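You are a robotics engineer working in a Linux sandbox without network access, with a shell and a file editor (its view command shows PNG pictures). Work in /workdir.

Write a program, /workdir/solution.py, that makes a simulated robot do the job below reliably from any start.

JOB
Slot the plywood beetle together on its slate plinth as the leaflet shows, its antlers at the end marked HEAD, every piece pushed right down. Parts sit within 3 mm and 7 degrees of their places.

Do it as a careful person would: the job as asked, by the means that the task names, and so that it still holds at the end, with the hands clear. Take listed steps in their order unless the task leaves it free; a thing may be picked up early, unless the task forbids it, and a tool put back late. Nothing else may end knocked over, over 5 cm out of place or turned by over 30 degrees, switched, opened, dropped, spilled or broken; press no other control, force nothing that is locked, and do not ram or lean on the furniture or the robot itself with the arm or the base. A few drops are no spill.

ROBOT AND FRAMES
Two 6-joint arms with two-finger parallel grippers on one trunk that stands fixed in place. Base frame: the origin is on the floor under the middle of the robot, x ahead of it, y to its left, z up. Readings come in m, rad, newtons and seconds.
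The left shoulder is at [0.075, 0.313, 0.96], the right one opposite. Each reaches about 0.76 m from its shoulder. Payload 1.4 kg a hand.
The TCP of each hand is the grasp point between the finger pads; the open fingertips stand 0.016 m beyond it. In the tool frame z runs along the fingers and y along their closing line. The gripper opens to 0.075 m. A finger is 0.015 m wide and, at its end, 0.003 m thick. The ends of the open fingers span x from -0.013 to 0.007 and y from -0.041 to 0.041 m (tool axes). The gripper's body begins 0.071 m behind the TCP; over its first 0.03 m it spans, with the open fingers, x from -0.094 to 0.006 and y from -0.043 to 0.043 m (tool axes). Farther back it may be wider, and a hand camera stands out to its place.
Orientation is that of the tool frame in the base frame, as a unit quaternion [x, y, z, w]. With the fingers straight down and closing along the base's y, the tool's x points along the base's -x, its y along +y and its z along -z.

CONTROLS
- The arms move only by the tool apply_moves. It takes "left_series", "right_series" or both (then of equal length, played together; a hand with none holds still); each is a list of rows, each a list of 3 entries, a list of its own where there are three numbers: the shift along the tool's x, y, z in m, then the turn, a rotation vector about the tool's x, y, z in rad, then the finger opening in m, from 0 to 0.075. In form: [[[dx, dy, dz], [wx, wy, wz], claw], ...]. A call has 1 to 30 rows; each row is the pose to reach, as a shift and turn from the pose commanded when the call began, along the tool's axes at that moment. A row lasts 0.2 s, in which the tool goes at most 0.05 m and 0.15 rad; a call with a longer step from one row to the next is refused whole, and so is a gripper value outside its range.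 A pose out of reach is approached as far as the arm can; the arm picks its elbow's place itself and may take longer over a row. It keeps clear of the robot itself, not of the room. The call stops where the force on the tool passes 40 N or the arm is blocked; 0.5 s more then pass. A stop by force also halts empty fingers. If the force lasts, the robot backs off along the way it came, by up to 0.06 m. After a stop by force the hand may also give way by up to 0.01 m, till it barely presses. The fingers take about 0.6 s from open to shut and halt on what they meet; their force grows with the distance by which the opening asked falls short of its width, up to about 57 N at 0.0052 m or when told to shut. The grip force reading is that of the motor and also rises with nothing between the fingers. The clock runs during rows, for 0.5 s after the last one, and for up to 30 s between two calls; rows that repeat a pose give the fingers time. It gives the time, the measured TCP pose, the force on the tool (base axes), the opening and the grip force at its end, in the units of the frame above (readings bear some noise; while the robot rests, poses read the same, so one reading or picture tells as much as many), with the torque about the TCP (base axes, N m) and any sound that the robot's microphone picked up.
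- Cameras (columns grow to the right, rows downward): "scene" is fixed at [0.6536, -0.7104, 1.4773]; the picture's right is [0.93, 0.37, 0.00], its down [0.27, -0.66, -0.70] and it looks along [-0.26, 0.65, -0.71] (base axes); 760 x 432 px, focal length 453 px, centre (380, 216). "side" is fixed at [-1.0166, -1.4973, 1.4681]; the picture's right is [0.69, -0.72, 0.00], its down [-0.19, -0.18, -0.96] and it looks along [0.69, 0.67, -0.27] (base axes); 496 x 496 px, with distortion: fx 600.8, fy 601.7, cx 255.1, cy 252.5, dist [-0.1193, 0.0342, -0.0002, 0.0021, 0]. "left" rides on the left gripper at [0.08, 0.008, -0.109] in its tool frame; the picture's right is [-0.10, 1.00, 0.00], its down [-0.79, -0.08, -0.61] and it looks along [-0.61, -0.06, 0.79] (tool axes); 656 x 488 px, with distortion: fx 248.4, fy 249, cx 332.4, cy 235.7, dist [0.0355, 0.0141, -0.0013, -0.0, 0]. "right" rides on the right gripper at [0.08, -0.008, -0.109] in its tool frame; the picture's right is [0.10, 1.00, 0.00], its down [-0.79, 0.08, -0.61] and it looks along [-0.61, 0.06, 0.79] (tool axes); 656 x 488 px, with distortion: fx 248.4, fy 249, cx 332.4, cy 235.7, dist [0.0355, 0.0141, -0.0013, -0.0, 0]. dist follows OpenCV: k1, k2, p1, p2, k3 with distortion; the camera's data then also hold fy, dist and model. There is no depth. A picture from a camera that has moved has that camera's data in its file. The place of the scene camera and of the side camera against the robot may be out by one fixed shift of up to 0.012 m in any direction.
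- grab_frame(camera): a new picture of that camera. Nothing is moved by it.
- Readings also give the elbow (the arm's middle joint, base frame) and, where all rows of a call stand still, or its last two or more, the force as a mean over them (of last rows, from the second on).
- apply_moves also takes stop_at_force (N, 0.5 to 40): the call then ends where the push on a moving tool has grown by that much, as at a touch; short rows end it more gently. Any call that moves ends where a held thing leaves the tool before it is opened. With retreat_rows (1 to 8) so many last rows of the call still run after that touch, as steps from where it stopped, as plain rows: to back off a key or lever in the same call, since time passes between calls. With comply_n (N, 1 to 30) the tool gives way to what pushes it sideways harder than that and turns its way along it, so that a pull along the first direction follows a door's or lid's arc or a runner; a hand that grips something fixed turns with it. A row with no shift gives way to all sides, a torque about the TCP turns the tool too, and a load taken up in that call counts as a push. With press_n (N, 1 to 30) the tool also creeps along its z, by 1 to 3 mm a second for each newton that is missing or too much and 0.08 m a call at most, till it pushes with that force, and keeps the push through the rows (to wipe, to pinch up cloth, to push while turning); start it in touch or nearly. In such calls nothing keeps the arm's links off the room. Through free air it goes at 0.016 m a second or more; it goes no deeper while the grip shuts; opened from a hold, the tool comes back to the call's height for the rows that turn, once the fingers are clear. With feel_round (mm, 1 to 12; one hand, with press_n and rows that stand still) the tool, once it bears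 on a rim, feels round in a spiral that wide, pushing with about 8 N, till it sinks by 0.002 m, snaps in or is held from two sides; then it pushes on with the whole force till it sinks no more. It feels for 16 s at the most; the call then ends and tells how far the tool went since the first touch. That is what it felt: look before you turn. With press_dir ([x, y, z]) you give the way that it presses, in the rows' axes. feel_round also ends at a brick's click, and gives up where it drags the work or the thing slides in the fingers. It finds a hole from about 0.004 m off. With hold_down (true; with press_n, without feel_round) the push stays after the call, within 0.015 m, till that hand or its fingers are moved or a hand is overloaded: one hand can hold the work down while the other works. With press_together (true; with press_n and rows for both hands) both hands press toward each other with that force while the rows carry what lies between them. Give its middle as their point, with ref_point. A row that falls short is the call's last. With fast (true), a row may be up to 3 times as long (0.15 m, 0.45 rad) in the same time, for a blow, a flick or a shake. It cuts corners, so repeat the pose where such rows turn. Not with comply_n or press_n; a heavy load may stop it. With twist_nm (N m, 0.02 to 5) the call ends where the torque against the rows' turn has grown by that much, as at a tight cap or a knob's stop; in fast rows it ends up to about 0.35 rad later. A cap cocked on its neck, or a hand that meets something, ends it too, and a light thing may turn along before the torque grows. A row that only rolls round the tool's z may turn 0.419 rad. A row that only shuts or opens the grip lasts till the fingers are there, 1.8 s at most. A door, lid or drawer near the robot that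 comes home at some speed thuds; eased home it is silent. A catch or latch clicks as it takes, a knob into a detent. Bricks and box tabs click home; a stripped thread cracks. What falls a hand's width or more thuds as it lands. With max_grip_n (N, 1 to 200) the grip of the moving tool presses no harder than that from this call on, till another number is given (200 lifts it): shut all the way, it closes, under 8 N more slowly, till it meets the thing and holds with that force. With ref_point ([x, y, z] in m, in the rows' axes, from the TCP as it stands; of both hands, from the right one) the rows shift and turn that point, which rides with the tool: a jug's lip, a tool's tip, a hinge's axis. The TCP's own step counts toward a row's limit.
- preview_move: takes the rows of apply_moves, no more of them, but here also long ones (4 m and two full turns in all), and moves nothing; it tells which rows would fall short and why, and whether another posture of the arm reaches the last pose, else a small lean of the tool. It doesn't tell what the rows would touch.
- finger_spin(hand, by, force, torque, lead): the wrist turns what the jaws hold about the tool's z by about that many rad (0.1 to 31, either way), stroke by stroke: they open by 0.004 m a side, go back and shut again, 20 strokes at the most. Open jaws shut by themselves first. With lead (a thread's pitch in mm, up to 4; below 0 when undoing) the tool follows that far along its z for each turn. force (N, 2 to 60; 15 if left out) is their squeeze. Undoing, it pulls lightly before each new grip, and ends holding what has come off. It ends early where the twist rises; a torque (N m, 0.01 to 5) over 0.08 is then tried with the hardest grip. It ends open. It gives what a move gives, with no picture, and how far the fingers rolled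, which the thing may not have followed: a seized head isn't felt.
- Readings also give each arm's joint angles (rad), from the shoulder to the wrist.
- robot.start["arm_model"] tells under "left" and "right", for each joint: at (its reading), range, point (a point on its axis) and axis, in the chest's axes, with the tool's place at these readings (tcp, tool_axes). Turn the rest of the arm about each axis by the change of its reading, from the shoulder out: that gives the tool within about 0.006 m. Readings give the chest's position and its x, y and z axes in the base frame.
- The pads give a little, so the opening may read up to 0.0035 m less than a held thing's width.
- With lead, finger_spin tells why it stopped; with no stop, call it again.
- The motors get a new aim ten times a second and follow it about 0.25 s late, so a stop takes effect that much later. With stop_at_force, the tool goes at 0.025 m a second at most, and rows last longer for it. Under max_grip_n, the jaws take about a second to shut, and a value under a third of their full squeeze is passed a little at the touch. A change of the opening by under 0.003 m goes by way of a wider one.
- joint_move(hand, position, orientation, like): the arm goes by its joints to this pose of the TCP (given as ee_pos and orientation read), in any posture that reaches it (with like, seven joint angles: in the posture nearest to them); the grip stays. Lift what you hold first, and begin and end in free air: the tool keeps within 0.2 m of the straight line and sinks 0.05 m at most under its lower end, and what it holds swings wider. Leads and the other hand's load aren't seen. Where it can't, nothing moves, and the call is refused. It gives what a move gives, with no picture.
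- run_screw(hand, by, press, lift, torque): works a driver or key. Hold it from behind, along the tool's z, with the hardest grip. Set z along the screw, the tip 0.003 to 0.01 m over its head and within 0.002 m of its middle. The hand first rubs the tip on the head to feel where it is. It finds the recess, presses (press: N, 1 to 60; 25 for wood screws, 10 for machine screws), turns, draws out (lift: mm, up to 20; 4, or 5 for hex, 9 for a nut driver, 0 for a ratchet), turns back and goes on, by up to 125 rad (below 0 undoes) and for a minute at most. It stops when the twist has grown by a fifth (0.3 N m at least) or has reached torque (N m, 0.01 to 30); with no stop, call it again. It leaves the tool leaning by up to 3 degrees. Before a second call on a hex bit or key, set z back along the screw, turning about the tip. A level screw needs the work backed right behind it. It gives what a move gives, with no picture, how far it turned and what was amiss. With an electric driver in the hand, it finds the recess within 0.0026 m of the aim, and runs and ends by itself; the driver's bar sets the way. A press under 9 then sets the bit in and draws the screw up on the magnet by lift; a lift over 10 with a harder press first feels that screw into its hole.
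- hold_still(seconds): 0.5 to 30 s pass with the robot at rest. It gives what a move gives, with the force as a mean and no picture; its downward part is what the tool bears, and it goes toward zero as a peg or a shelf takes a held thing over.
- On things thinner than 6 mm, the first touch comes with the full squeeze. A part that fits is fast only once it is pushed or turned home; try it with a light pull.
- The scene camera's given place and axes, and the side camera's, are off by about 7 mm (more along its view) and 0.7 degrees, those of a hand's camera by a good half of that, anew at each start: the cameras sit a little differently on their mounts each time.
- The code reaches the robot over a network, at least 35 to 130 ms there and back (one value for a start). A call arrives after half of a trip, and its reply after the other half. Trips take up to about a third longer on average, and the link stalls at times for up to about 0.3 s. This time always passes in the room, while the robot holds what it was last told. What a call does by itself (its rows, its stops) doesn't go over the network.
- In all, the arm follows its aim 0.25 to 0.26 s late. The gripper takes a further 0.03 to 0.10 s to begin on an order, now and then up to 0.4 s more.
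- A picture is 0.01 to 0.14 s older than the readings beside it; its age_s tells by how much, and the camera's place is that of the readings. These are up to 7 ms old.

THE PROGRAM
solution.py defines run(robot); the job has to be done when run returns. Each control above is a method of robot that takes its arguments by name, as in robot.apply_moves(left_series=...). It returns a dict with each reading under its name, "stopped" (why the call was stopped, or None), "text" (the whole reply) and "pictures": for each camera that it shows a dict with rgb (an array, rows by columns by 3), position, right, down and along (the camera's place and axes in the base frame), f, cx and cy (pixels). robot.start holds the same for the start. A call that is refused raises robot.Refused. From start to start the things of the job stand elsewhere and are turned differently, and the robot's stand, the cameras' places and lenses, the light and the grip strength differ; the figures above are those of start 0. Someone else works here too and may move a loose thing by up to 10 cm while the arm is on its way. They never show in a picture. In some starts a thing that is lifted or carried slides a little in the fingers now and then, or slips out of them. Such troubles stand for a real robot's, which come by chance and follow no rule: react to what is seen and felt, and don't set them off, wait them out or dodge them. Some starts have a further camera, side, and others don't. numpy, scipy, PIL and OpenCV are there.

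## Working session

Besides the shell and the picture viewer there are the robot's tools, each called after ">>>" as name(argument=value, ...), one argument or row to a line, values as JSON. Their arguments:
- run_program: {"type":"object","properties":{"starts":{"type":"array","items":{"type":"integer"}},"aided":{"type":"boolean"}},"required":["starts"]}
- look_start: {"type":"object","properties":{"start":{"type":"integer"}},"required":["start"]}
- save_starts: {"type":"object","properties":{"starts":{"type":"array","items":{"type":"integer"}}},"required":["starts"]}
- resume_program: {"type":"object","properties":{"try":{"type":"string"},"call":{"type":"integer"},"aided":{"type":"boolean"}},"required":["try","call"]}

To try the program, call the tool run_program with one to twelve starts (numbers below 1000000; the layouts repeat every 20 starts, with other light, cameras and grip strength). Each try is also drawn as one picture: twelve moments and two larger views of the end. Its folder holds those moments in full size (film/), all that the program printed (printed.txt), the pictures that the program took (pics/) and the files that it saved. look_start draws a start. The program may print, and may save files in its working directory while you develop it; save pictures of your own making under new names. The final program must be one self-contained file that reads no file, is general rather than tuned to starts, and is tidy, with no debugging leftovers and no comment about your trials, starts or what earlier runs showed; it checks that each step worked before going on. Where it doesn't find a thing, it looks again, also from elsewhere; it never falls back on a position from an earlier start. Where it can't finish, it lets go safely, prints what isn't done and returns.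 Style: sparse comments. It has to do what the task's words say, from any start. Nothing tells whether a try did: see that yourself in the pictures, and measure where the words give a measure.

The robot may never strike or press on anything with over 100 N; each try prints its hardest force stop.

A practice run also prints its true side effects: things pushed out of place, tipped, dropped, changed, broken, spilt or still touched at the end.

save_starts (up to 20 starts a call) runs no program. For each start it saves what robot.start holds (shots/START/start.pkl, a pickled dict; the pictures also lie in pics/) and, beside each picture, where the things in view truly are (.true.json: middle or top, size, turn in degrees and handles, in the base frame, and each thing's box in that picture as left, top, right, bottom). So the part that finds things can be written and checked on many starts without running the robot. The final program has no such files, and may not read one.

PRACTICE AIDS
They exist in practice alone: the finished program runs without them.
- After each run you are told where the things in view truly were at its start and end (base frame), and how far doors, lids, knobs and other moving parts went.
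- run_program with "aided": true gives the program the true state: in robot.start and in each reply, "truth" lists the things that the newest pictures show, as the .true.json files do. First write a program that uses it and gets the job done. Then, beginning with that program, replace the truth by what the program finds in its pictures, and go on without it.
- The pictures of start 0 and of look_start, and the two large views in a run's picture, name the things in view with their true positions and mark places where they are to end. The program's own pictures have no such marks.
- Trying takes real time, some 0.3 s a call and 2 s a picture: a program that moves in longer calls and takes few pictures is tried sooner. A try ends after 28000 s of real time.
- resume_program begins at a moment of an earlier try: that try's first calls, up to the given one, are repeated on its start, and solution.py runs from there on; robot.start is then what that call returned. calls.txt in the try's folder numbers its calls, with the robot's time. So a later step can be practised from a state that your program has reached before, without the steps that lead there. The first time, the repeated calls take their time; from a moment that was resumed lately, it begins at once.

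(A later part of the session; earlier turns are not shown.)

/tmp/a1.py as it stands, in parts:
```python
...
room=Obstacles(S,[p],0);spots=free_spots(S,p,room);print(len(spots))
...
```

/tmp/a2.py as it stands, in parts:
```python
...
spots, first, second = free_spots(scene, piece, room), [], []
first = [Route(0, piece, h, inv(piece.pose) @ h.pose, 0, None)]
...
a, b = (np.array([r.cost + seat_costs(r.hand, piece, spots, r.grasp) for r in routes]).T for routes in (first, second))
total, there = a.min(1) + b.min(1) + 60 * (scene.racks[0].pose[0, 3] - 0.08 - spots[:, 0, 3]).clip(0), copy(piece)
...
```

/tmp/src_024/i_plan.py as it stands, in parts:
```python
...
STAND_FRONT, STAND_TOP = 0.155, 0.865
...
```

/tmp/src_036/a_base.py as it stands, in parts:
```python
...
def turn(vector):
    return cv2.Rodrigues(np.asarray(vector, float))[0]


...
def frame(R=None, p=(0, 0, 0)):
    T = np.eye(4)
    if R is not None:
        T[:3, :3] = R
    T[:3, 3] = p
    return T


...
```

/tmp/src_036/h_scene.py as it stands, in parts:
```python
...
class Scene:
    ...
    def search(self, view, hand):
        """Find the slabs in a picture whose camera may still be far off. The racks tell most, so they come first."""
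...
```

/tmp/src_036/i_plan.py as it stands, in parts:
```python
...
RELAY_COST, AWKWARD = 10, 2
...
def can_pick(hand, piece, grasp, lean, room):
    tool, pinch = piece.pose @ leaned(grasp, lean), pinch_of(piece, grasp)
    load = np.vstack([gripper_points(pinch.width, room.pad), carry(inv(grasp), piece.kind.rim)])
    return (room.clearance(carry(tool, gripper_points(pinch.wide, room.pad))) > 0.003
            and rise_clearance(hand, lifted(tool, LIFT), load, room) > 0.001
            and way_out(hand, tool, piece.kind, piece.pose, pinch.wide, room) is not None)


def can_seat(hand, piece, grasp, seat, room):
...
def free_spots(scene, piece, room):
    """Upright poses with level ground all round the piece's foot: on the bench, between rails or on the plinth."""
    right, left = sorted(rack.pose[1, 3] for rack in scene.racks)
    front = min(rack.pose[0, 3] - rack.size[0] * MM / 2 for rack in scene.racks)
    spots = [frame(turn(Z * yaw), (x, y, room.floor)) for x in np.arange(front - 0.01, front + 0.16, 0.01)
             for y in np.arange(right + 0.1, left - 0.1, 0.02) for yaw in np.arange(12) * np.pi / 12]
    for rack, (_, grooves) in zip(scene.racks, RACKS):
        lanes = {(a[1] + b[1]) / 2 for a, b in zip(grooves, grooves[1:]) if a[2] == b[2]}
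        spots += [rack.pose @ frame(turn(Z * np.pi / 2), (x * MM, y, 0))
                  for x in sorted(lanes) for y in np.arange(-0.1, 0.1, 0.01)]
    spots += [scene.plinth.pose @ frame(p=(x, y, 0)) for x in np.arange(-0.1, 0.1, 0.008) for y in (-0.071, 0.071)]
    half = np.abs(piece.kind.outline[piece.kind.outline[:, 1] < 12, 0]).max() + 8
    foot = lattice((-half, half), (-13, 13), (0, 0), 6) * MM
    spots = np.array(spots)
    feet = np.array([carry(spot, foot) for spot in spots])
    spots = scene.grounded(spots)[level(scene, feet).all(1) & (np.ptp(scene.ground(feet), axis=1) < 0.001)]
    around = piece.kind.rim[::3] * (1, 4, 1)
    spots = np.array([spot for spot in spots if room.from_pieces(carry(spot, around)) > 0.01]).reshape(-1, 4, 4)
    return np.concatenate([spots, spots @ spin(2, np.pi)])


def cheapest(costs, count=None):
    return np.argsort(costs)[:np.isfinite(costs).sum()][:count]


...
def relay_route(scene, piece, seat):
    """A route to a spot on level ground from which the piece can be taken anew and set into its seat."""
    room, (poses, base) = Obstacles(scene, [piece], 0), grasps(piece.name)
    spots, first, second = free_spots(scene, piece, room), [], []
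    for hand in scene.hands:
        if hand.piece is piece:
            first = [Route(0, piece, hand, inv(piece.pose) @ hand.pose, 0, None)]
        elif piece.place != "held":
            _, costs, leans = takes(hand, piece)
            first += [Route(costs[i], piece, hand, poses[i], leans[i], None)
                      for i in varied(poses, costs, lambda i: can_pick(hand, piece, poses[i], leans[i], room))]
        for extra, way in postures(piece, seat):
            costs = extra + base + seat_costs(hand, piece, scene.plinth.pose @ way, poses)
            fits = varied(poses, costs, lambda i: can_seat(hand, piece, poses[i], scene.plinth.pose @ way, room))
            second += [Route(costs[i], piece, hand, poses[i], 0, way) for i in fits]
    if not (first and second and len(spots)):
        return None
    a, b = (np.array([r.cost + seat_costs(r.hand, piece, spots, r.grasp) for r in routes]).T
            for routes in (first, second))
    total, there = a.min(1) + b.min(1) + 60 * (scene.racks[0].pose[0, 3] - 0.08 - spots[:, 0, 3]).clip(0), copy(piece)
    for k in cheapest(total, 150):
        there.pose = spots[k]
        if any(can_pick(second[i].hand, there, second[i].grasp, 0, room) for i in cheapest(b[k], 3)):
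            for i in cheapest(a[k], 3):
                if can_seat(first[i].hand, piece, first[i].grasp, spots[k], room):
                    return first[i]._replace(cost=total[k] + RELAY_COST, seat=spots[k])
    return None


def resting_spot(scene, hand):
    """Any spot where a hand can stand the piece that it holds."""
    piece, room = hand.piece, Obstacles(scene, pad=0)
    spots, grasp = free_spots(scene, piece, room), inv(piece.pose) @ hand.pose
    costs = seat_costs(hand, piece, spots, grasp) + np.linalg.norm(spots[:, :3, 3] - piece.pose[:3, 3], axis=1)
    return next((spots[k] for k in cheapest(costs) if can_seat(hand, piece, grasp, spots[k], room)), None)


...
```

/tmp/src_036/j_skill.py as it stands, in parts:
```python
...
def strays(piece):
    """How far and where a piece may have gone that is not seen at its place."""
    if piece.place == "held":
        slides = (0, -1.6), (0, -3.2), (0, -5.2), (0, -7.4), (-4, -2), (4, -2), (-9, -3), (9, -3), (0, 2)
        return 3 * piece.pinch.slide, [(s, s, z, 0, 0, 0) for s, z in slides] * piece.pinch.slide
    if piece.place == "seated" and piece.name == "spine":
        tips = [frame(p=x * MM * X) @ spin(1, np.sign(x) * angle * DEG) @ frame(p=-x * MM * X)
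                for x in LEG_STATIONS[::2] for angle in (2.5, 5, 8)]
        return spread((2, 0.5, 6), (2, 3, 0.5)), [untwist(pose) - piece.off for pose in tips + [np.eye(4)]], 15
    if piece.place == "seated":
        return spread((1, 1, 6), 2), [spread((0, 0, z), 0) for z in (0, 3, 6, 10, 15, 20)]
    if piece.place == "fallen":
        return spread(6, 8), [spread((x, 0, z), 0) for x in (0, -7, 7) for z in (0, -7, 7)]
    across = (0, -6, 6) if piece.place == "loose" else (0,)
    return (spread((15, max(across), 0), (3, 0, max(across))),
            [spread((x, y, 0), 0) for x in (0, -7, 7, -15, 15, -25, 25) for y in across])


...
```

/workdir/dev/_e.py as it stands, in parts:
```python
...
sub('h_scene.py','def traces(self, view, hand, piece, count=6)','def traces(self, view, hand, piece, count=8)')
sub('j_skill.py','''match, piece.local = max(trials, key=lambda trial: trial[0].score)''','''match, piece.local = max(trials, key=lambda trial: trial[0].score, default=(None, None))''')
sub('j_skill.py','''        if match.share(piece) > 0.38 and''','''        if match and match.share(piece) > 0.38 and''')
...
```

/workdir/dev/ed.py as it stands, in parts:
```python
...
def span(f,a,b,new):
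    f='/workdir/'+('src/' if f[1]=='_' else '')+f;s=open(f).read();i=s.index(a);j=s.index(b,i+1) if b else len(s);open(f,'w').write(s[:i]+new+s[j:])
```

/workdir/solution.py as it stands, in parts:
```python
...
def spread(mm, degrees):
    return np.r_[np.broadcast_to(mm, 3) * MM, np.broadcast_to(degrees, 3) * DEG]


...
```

View /workdir/pics/a.png

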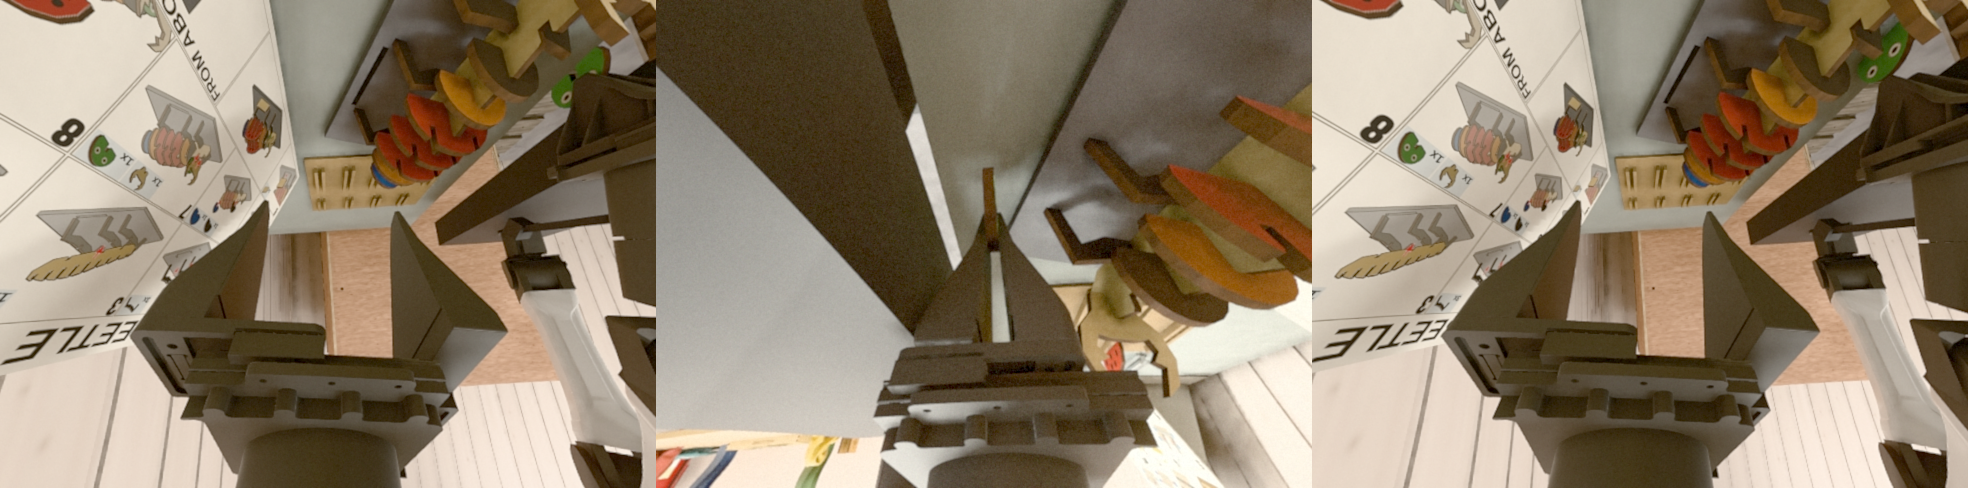

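```bash
cd /workdir; python - <<'EOF'
import glob,re
rows=[]
for f in sorted(glob.glob('runs/03[0-7]*/log.txt')):
    L=open(f).read().split('\n')
    for i,l in enumerate(L[:-1]):
        m=re.search(r'refit ([a-z ]+) (-?[\d.]+) ([\d.]+) \[(.*)\]',l)
        if m and 'close_on' in L[i+1] and float(m[2])>3:
            rows.append((f.split('/')[1],m[1],m[2],m[3],m[4]))
for r in rows: print(*r)
EOF
cat > /tmp/e4.py <<'EOF'
import sys
sys.path.insert(0,'dev'); from ed import *
sub('j_skill.py','''for y in across])
''','''for y in across], 10)
''')
sub('j_skill.py','"""How far and where a piece may have gone that is not seen at its place."""','"""How far and where a piece may have gone that is not seen at its place, and what it takes to believe so."""')
sub('i_plan.py','''    spots = [frame(turn(Z * yaw), (x, y, room.floor)) for x in np.arange(front - 0.01, front + 0.16, 0.01)
''','''    xs = np.arange(max(front - 0.01, STAND_FRONT + 0.07), front + 0.16, 0.01)
    spots = [frame(turn(Z * yaw), (x, y, room.floor)) for x in xs
''')
span('i_plan.py','    for k in cheapest(total, 150):','def resting_spot','''    for places, tries in ((150, 3), (800, 12)):
        for k in cheapest(total, places):
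            there.pose = spots[k]
            if any(can_pick(second[i].hand, there, second[i].grasp, 0, room) for i in cheapest(b[k], tries)):
                for i in cheapest(a[k], tries):
                    if can_seat(first[i].hand, piece, first[i].grasp, spots[k], room):
                        return first[i]._replace(cost=total[k] + RELAY_COST, seat=spots[k])
    return None


''')
EOF
python /tmp/e4.py; sed -n '/^def strays/,/^def missing/p' src/j_skill.py; cd dev; python /tmp/a1.py | grep -A3 Route | cut -c1-200 | head -20
```

```text
032_start316 tail rib 3.1 0.40  0.1  0.   0.  -3.2 -0.   0.4
034_start400 leg arch 8.1 0.43 -20.   -0.1   0.   14.6   0.7   1.7
034_start400 neck shield 6.6 0.33  0.4 -0.   0.  -1.4  0.   0.1
034_start400 tail rib 11.1 0.41 -5.  -0.  -0.   3.8  0.  -0.9
034_start401 leg arch 8.5 0.34 -0.5  0.   0.   0.4  0.2 -1.5
034_start401 leg arch 7.0 0.36  0.2  0.   0.  -1.1 -0.1  0.4
034_start401 wing case 7.5 0.39 -0.3  0.  -0.  17.4 -0.   0.2
034_start403 middle rib 10.9 0.27 14.5  0.2  0.1 22.3 -0.1  2.3
034_start407 leg arch 10.2 0.38 -0.5 -0.2  0.  -9.3  0.   0.2
034_start407 leg arch 7.9 0.38 -0.1  0.   0.  -2.4 -0.  -0.1
034_start407 leg arch 4.7 0.42 -0.  -0.   0.  -3.  -0.  -0.1
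034_start407 spine 14.7 0.38   3.9   1.2   3.3  -7.8 -90.1  11.7
034_start407 middle rib 37.4 0.64  0.3  0.1 -0.  92.2 -0.  -0.3
034_start409 tail rib 4.6 0.38  2.9 -0.  -0.  -4.2  0.  -0.5
034_start414 leg arch 3.6 0.40  0.1  0.   0.   0.1 -0.  -0. 
034_start414 middle rib 13.2 0.32  0.3  0.1 -0.  30.7 -0.1  1.7
034_start414 tail rib 8.6 0.16   0.9   1.2  -0.8  46.  -88.4  -3.7
034_start416 leg arch 5.4 0.32   0.2  -1.1  -0.1 -23.9   1.9  -1. 
034_start416 tail rib 3.8 0.37  0.  -0.   0.  -7.4  0.   0.3
034_start417 large rib 14.6 0.38  0.2 -0.  -0.   9.3 -0.2  0.1
034_start417 large rib 13.7 0.33  0.1 -0.  -0.  21.5  0.   0.9
034_start417 middle rib 12.7 0.37 -3.9 -0.  -0.   5.7 -0.1  0.2
034_start417 middle rib 20.0 0.31 -4.6  0.  -0.  29.8  0.   0.7
034_start417 tail rib 14.2 0.31  7.8  0.1 -0.  28.6  0.   0. 
034_start417 wing case 4.4 0.35 -0.4  0.   0.  -3.3  0.1  0.2
034_start419 leg arch 5.7 0.36 -0.3  0.   0.  -1.8  0.2  0.5
034_start419 leg arch 12.7 0.26 -0.1 -0.  -0.1 20.2  0.6 -0.4
034_start419 tail rib 3.2 0.35  0.3 -0.   0.  -7.9 -0.   0.2
035_start407 spine 313.0 0.64 -2.1  0.7  7.5 31.7 71.1  4.4
035_start407 large rib 7.5 0.45 -0.7  0.   5.2 -9.4 16.2  4.2
035_start407 neck shield 4.2 0.39  -0.4  -0.3   6.3 -12.6  -7.3  -4.3
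037_start404 leg arch 16.2 0.34  9.4  0.  -0.   0.9 -0.5 -2. 
037_start504 leg arch 5.1 0.36  0.1  0.   0.  -0.8 -0.   0.4
037_start504 leg arch 4.3 0.36 -0.2  0.1  0.  -3.2 -0.2 -0.5
037_start504 middle rib 3.3 0.36 -1.9  0.  -0.   1.1 -0.  -0.2
037_start504 tail rib 6.6 0.38 -4.3 -0.  -0.   2.4 -0.  -0.1
037_start504 head piece 4.9 0.35  7.  -0.2 -0.  49.4 -0.  -1.2
def strays(piece):
    """How far and where a piece may have gone that is not seen at its place, and what it takes to believe so."""
    if piece.place == "held":
        slides = (0, -1.6), (0, -3.2), (0, -5.2), (0, -7.4), (-4, -2), (4, -2), (-9, -3), (9, -3), (0, 2)
        return 3 * piece.pinch.slide, [(s, s, z, 0, 0, 0) for s, z in slides] * piece.pinch.slide
    if piece.place == "seated" and piece.name == "spine":
        tips = [frame(p=x * MM * X) @ spin(1, np.sign(x) * angle * DEG) @ frame(p=-x * MM * X)
                for x in LEG_STATIONS[::2] for angle in (2.5, 5, 8)]
        return spread((2, 0.5, 6), (2, 3, 0.5)), [untwist(pose) - piece.off for pose in tips + [np.eye(4)]], 15
    if piece.place == "seated":
        return spread((1, 1, 6), 2), [spread((0, 0, z), 0) for z in (0, 3, 6, 10, 15, 20)]
    if piece.place == "fallen":
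        return spread(6, 8), [spread((x, 0, z), 0) for x in (0, -7, 7) for z in (0, -7, 7)]
    across = (0, -6, 6) if piece.place == "loose" else (0,)
    return (spread((15, max(across), 0), (3, 0, max(across))),
            [spread((x, y, 0), 0) for x in (0, -7, 7, -15, 15, -25, 25) for y in across], 10)


def missing(match, piece):
Route(cost=np.float64(10.249663969874202), piece=<lib.Piece object at 0x7f8a1d9f2970>, hand=<lib.Hand object at 0x7f8a1d79da90>, grasp=array([[ 0.98,  0.  , -0.21, -0.  ],
       [ 0.  , -1.  , -0.  , -0.  ],
       [-0.21,  0.  , -0.98,  0.03],
       [ 0.  ,  0.  ,  0.  ,  1.  ]]), lean=0, seat=array([[-0.02,  1.  ,  0.  ,  0.28],
```

```bash
cd /workdir; python - <<'EOF'
import glob,re
for f in sorted(glob.glob('runs/03[0-7]*/log.txt')+glob.glob('runs/02[5-9]*/log.txt')):
    L=open(f).read().split('\n')
    for i,l in enumerate(L[:-1]):
        m=re.search(r'refit ([a-z ]+) (-?[\d.]+) ([\d.]+) \[(.*)\]',l)
        if m and 'close_on' in L[i+1] and float(m[2])>4 and float(m[3])>.25 and abs(float(m[4].split()[0]))>2.5 and m[1]!='spine':
            nx=[x for x in L[i+2:i+16] if 'observe' in x and 'held' in x][:2]
            print(f.split('/')[1],m[1],m[2],m[3],m[4].split()[0],'->',[re.search(r'held \S+ \[ *(\S+)',x)[1] for x in nx])
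# all in-hand offsets
import numpy as np
o=[]
for f in sorted(glob.glob('runs/03[0-7]*/log.txt')):
    L=open(f).read().split('\n')
    for i,l in enumerate(L):
        if '=====' in l:
            nx=[x for x in L[i+1:i+22] if 'observe' in x and 'held' in x][:2]
            if len(nx)==2:
                v=float(re.search(r'held \S+ \[ *(\S+)',nx[1])[1]);o.append(v)
                if abs(v)>3: print(f.split('/')[1],l[:60],v,[x[5:40] for x in L[i+1:i+4] if 'refit' in x])
print(len(o),np.std(o))
EOF
```

```text
034_start400 leg arch 8.1 0.43 -20. -> ['18.9', '19.6']
034_start400 tail rib 11.1 0.41 -5. -> []
034_start403 middle rib 10.9 0.27 14.5 -> []
034_start409 tail rib 4.6 0.38 2.9 -> ['-1.1', '-1.7']
034_start417 middle rib 12.7 0.37 -3.9 -> []
034_start417 middle rib 20.0 0.31 -4.6 -> ['0.8', '0.6']
034_start417 tail rib 14.2 0.31 7.8 -> ['-6.3', '-8.3']
037_start404 leg arch 16.2 0.34 9.4 -> ['-8.5', '-10.2']
037_start504 tail rib 6.6 0.38 -4.3 -> ['3.3', '3.8']
037_start504 head piece 4.9 0.35 7. -> ['-6.5', '-6.8']
031_start300  451 ===== leg arch right True cost 1.1 lean 3 tilt 0 [ 6.   4.6 ['refit leg arch 13.1 0.29 [-4.5  0.1']
031_start300  981 ===== middle rib left True cost 1.4 lean 0 tilt -24 [-1 -22.7 ['refit middle rib 12.4 0.37 [22.5  0']
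031_start301 1491 ===== head piece left False cost 16.1 lean 0 tilt 42 [  6.8 ['refit head piece 5.6 0.39 [-5.7  0.']
031_start307  133 ===== leg arch left True cost 1.8 lean 0 tilt 24 [-18.9 -3.7 []
031_start307 1247 ===== antlers left True cost 2.8 lean 6 tilt -12 [-21.9 -3.6 []
031_start307 1355 ===== head piece left True cost 1.1 lean 0 tilt -12 [-1 -6.5 ['refit head piece 3.1 0.31 [11.9 -0.']
031_start307 1383 ===== head piece left True cost 1.1 lean 0 tilt -12 [-1 -6.5 ['refit head piece 4.7 0.37 [ 6.7  0.']
031_start307 1683 ===== wing case right True cost 2.3 lean 0 tilt 12 [-16 -3.8 []
031_start310  133 ===== leg arch right True cost 1.8 lean 0 tilt -12 [ 3. -5.5 ['refit leg arch 9.4 0.39 [ 5.7  0.  ']
031_start316  513 ===== leg arch right True cost 0.7 lean 0 tilt 0 [ 6.   -6.4 ['refit leg arch 5.7 0.33 [ 7.4  0.1 ']
031_start317  156 ===== leg arch right True cost 1.3 lean 0 tilt 18 [-13. 3.7 ['refit leg arch 5.4 0.28 [-4.5 -0.2 ']
031_start317 1282 ===== antlers left True cost 6.9 lean 9 tilt -36 [31.6  3.7 []
034_start400  316 ===== leg arch left True cost 10.5 lean 9 tilt 48 [-36. 19.6 ['refit leg arch 8.1 0.43 [-20.   -0.']
034_start417 1270 ===== tail rib left True cost 0.8 lean 0 tilt 0 [-14.   -8.3 ['refit tail rib 14.2 0.31 [ 7.8  0.1']
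035_start407 2119 ===== antlers left True cost 3.4 lean 0 tilt -24 [-22.9 3.2 []
037_start404  210 ===== leg arch right True cost 0.7 lean 0 tilt 0 [ 6.   -10.2 ['refit leg arch 16.2 0.34 [ 9.4  0. ']
037_start504  770 ===== tail rib left True cost 0.8 lean 0 tilt 0 [14.  0 3.8 ['refit tail rib 6.6 0.38 [-4.3 -0.  ']
037_start504  931 ===== head piece left True cost 1.1 lean 0 tilt -12 [-1 -6.8 ['refit head piece 4.9 0.35 [ 7.  -0.']
353 2.1238155506820977
```

```bash
cd /workdir; cat > /tmp/e5.py <<'EOF'
import sys
sys.path.insert(0,'dev'); from ed import *
span('j_skill.py','    across = (0, -6, 6) if piece.place == "loose"','def missing','''    along = (0, -7, 7, -15, 15, -25, 25)
    if piece.place == "loose":
        return spread((15, 6, 0), (3, 0, 6)), [spread((x, y, 0), 0) for x in along for y in (0, -6, 6)], 10
    return spread((15, 0, 0), (3, 0, 0)), [spread((x, 0, 0), 0) for x in along], 20


''')
EOF
python /tmp/e5.py; python dev/build.py; cp solution.py /tmp/solution_038.py; rm -rf /tmp/src_038; cp -r src /tmp/src_038; diff /tmp/solution_036.py solution.py; cd dev; (timeout 200 python toy.py 4 2>&1 | tail -3) & (timeout 200 python toy.py 12 2>&1 | tail -3); wait
```

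```text
2551 lines; longest 120
1467c1467,1468
<     spots = [frame(turn(Z * yaw), (x, y, room.floor)) for x in np.arange(front - 0.01, front + 0.16, 0.01)
---
>     xs = np.arange(max(front - 0.01, STAND_FRONT + 0.07), front + 0.16, 0.01)
>     spots = [frame(turn(Z * yaw), (x, y, room.floor)) for x in xs
1516,1521c1517,1523
<     for k in cheapest(total, 150):
<         there.pose = spots[k]
<         if any(can_pick(second[i].hand, there, second[i].grasp, 0, room) for i in cheapest(b[k], 3)):
<             for i in cheapest(a[k], 3):
<                 if can_seat(first[i].hand, piece, first[i].grasp, spots[k], room):
<                     return first[i]._replace(cost=total[k] + RELAY_COST, seat=spots[k])
---
>     for places, tries in ((150, 3), (800, 12)):
>         for k in cheapest(total, places):
>             there.pose = spots[k]
>             if any(can_pick(second[i].hand, there, second[i].grasp, 0, room) for i in cheapest(b[k], tries)):
>                 for i in cheapest(a[k], tries):
>                     if can_seat(first[i].hand, piece, first[i].grasp, spots[k], room):
>                         return first[i]._replace(cost=total[k] + RELAY_COST, seat=spots[k])
1587c1589
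<     """How far and where a piece may have gone that is not seen at its place."""
---
>     """How far and where a piece may have gone that is not seen at its place, and what it takes to believe so."""
1599,1601c1601,1604
<     across = (0, -6, 6) if piece.place == "loose" else (0,)
<     return (spread((15, max(across), 0), (3, 0, max(across))),
<             [spread((x, y, 0), 0) for x in (0, -7, 7, -15, 15, -25, 25) for y in across])
---
>     along = (0, -7, 7, -15, 15, -25, 25)
>     if piece.place == "loose":
>         return spread((15, 6, 0), (3, 0, 6)), [spread((x, y, 0), 0) for x in along for y in (0, -6, 6)], 10
>     return spread((15, 0, 0), (3, 0, 0)), [spread((x, 0, 0), 0) for x in along], 20
The beetle is built, with every piece right down.
The beetle is built, with every piece right down.
```

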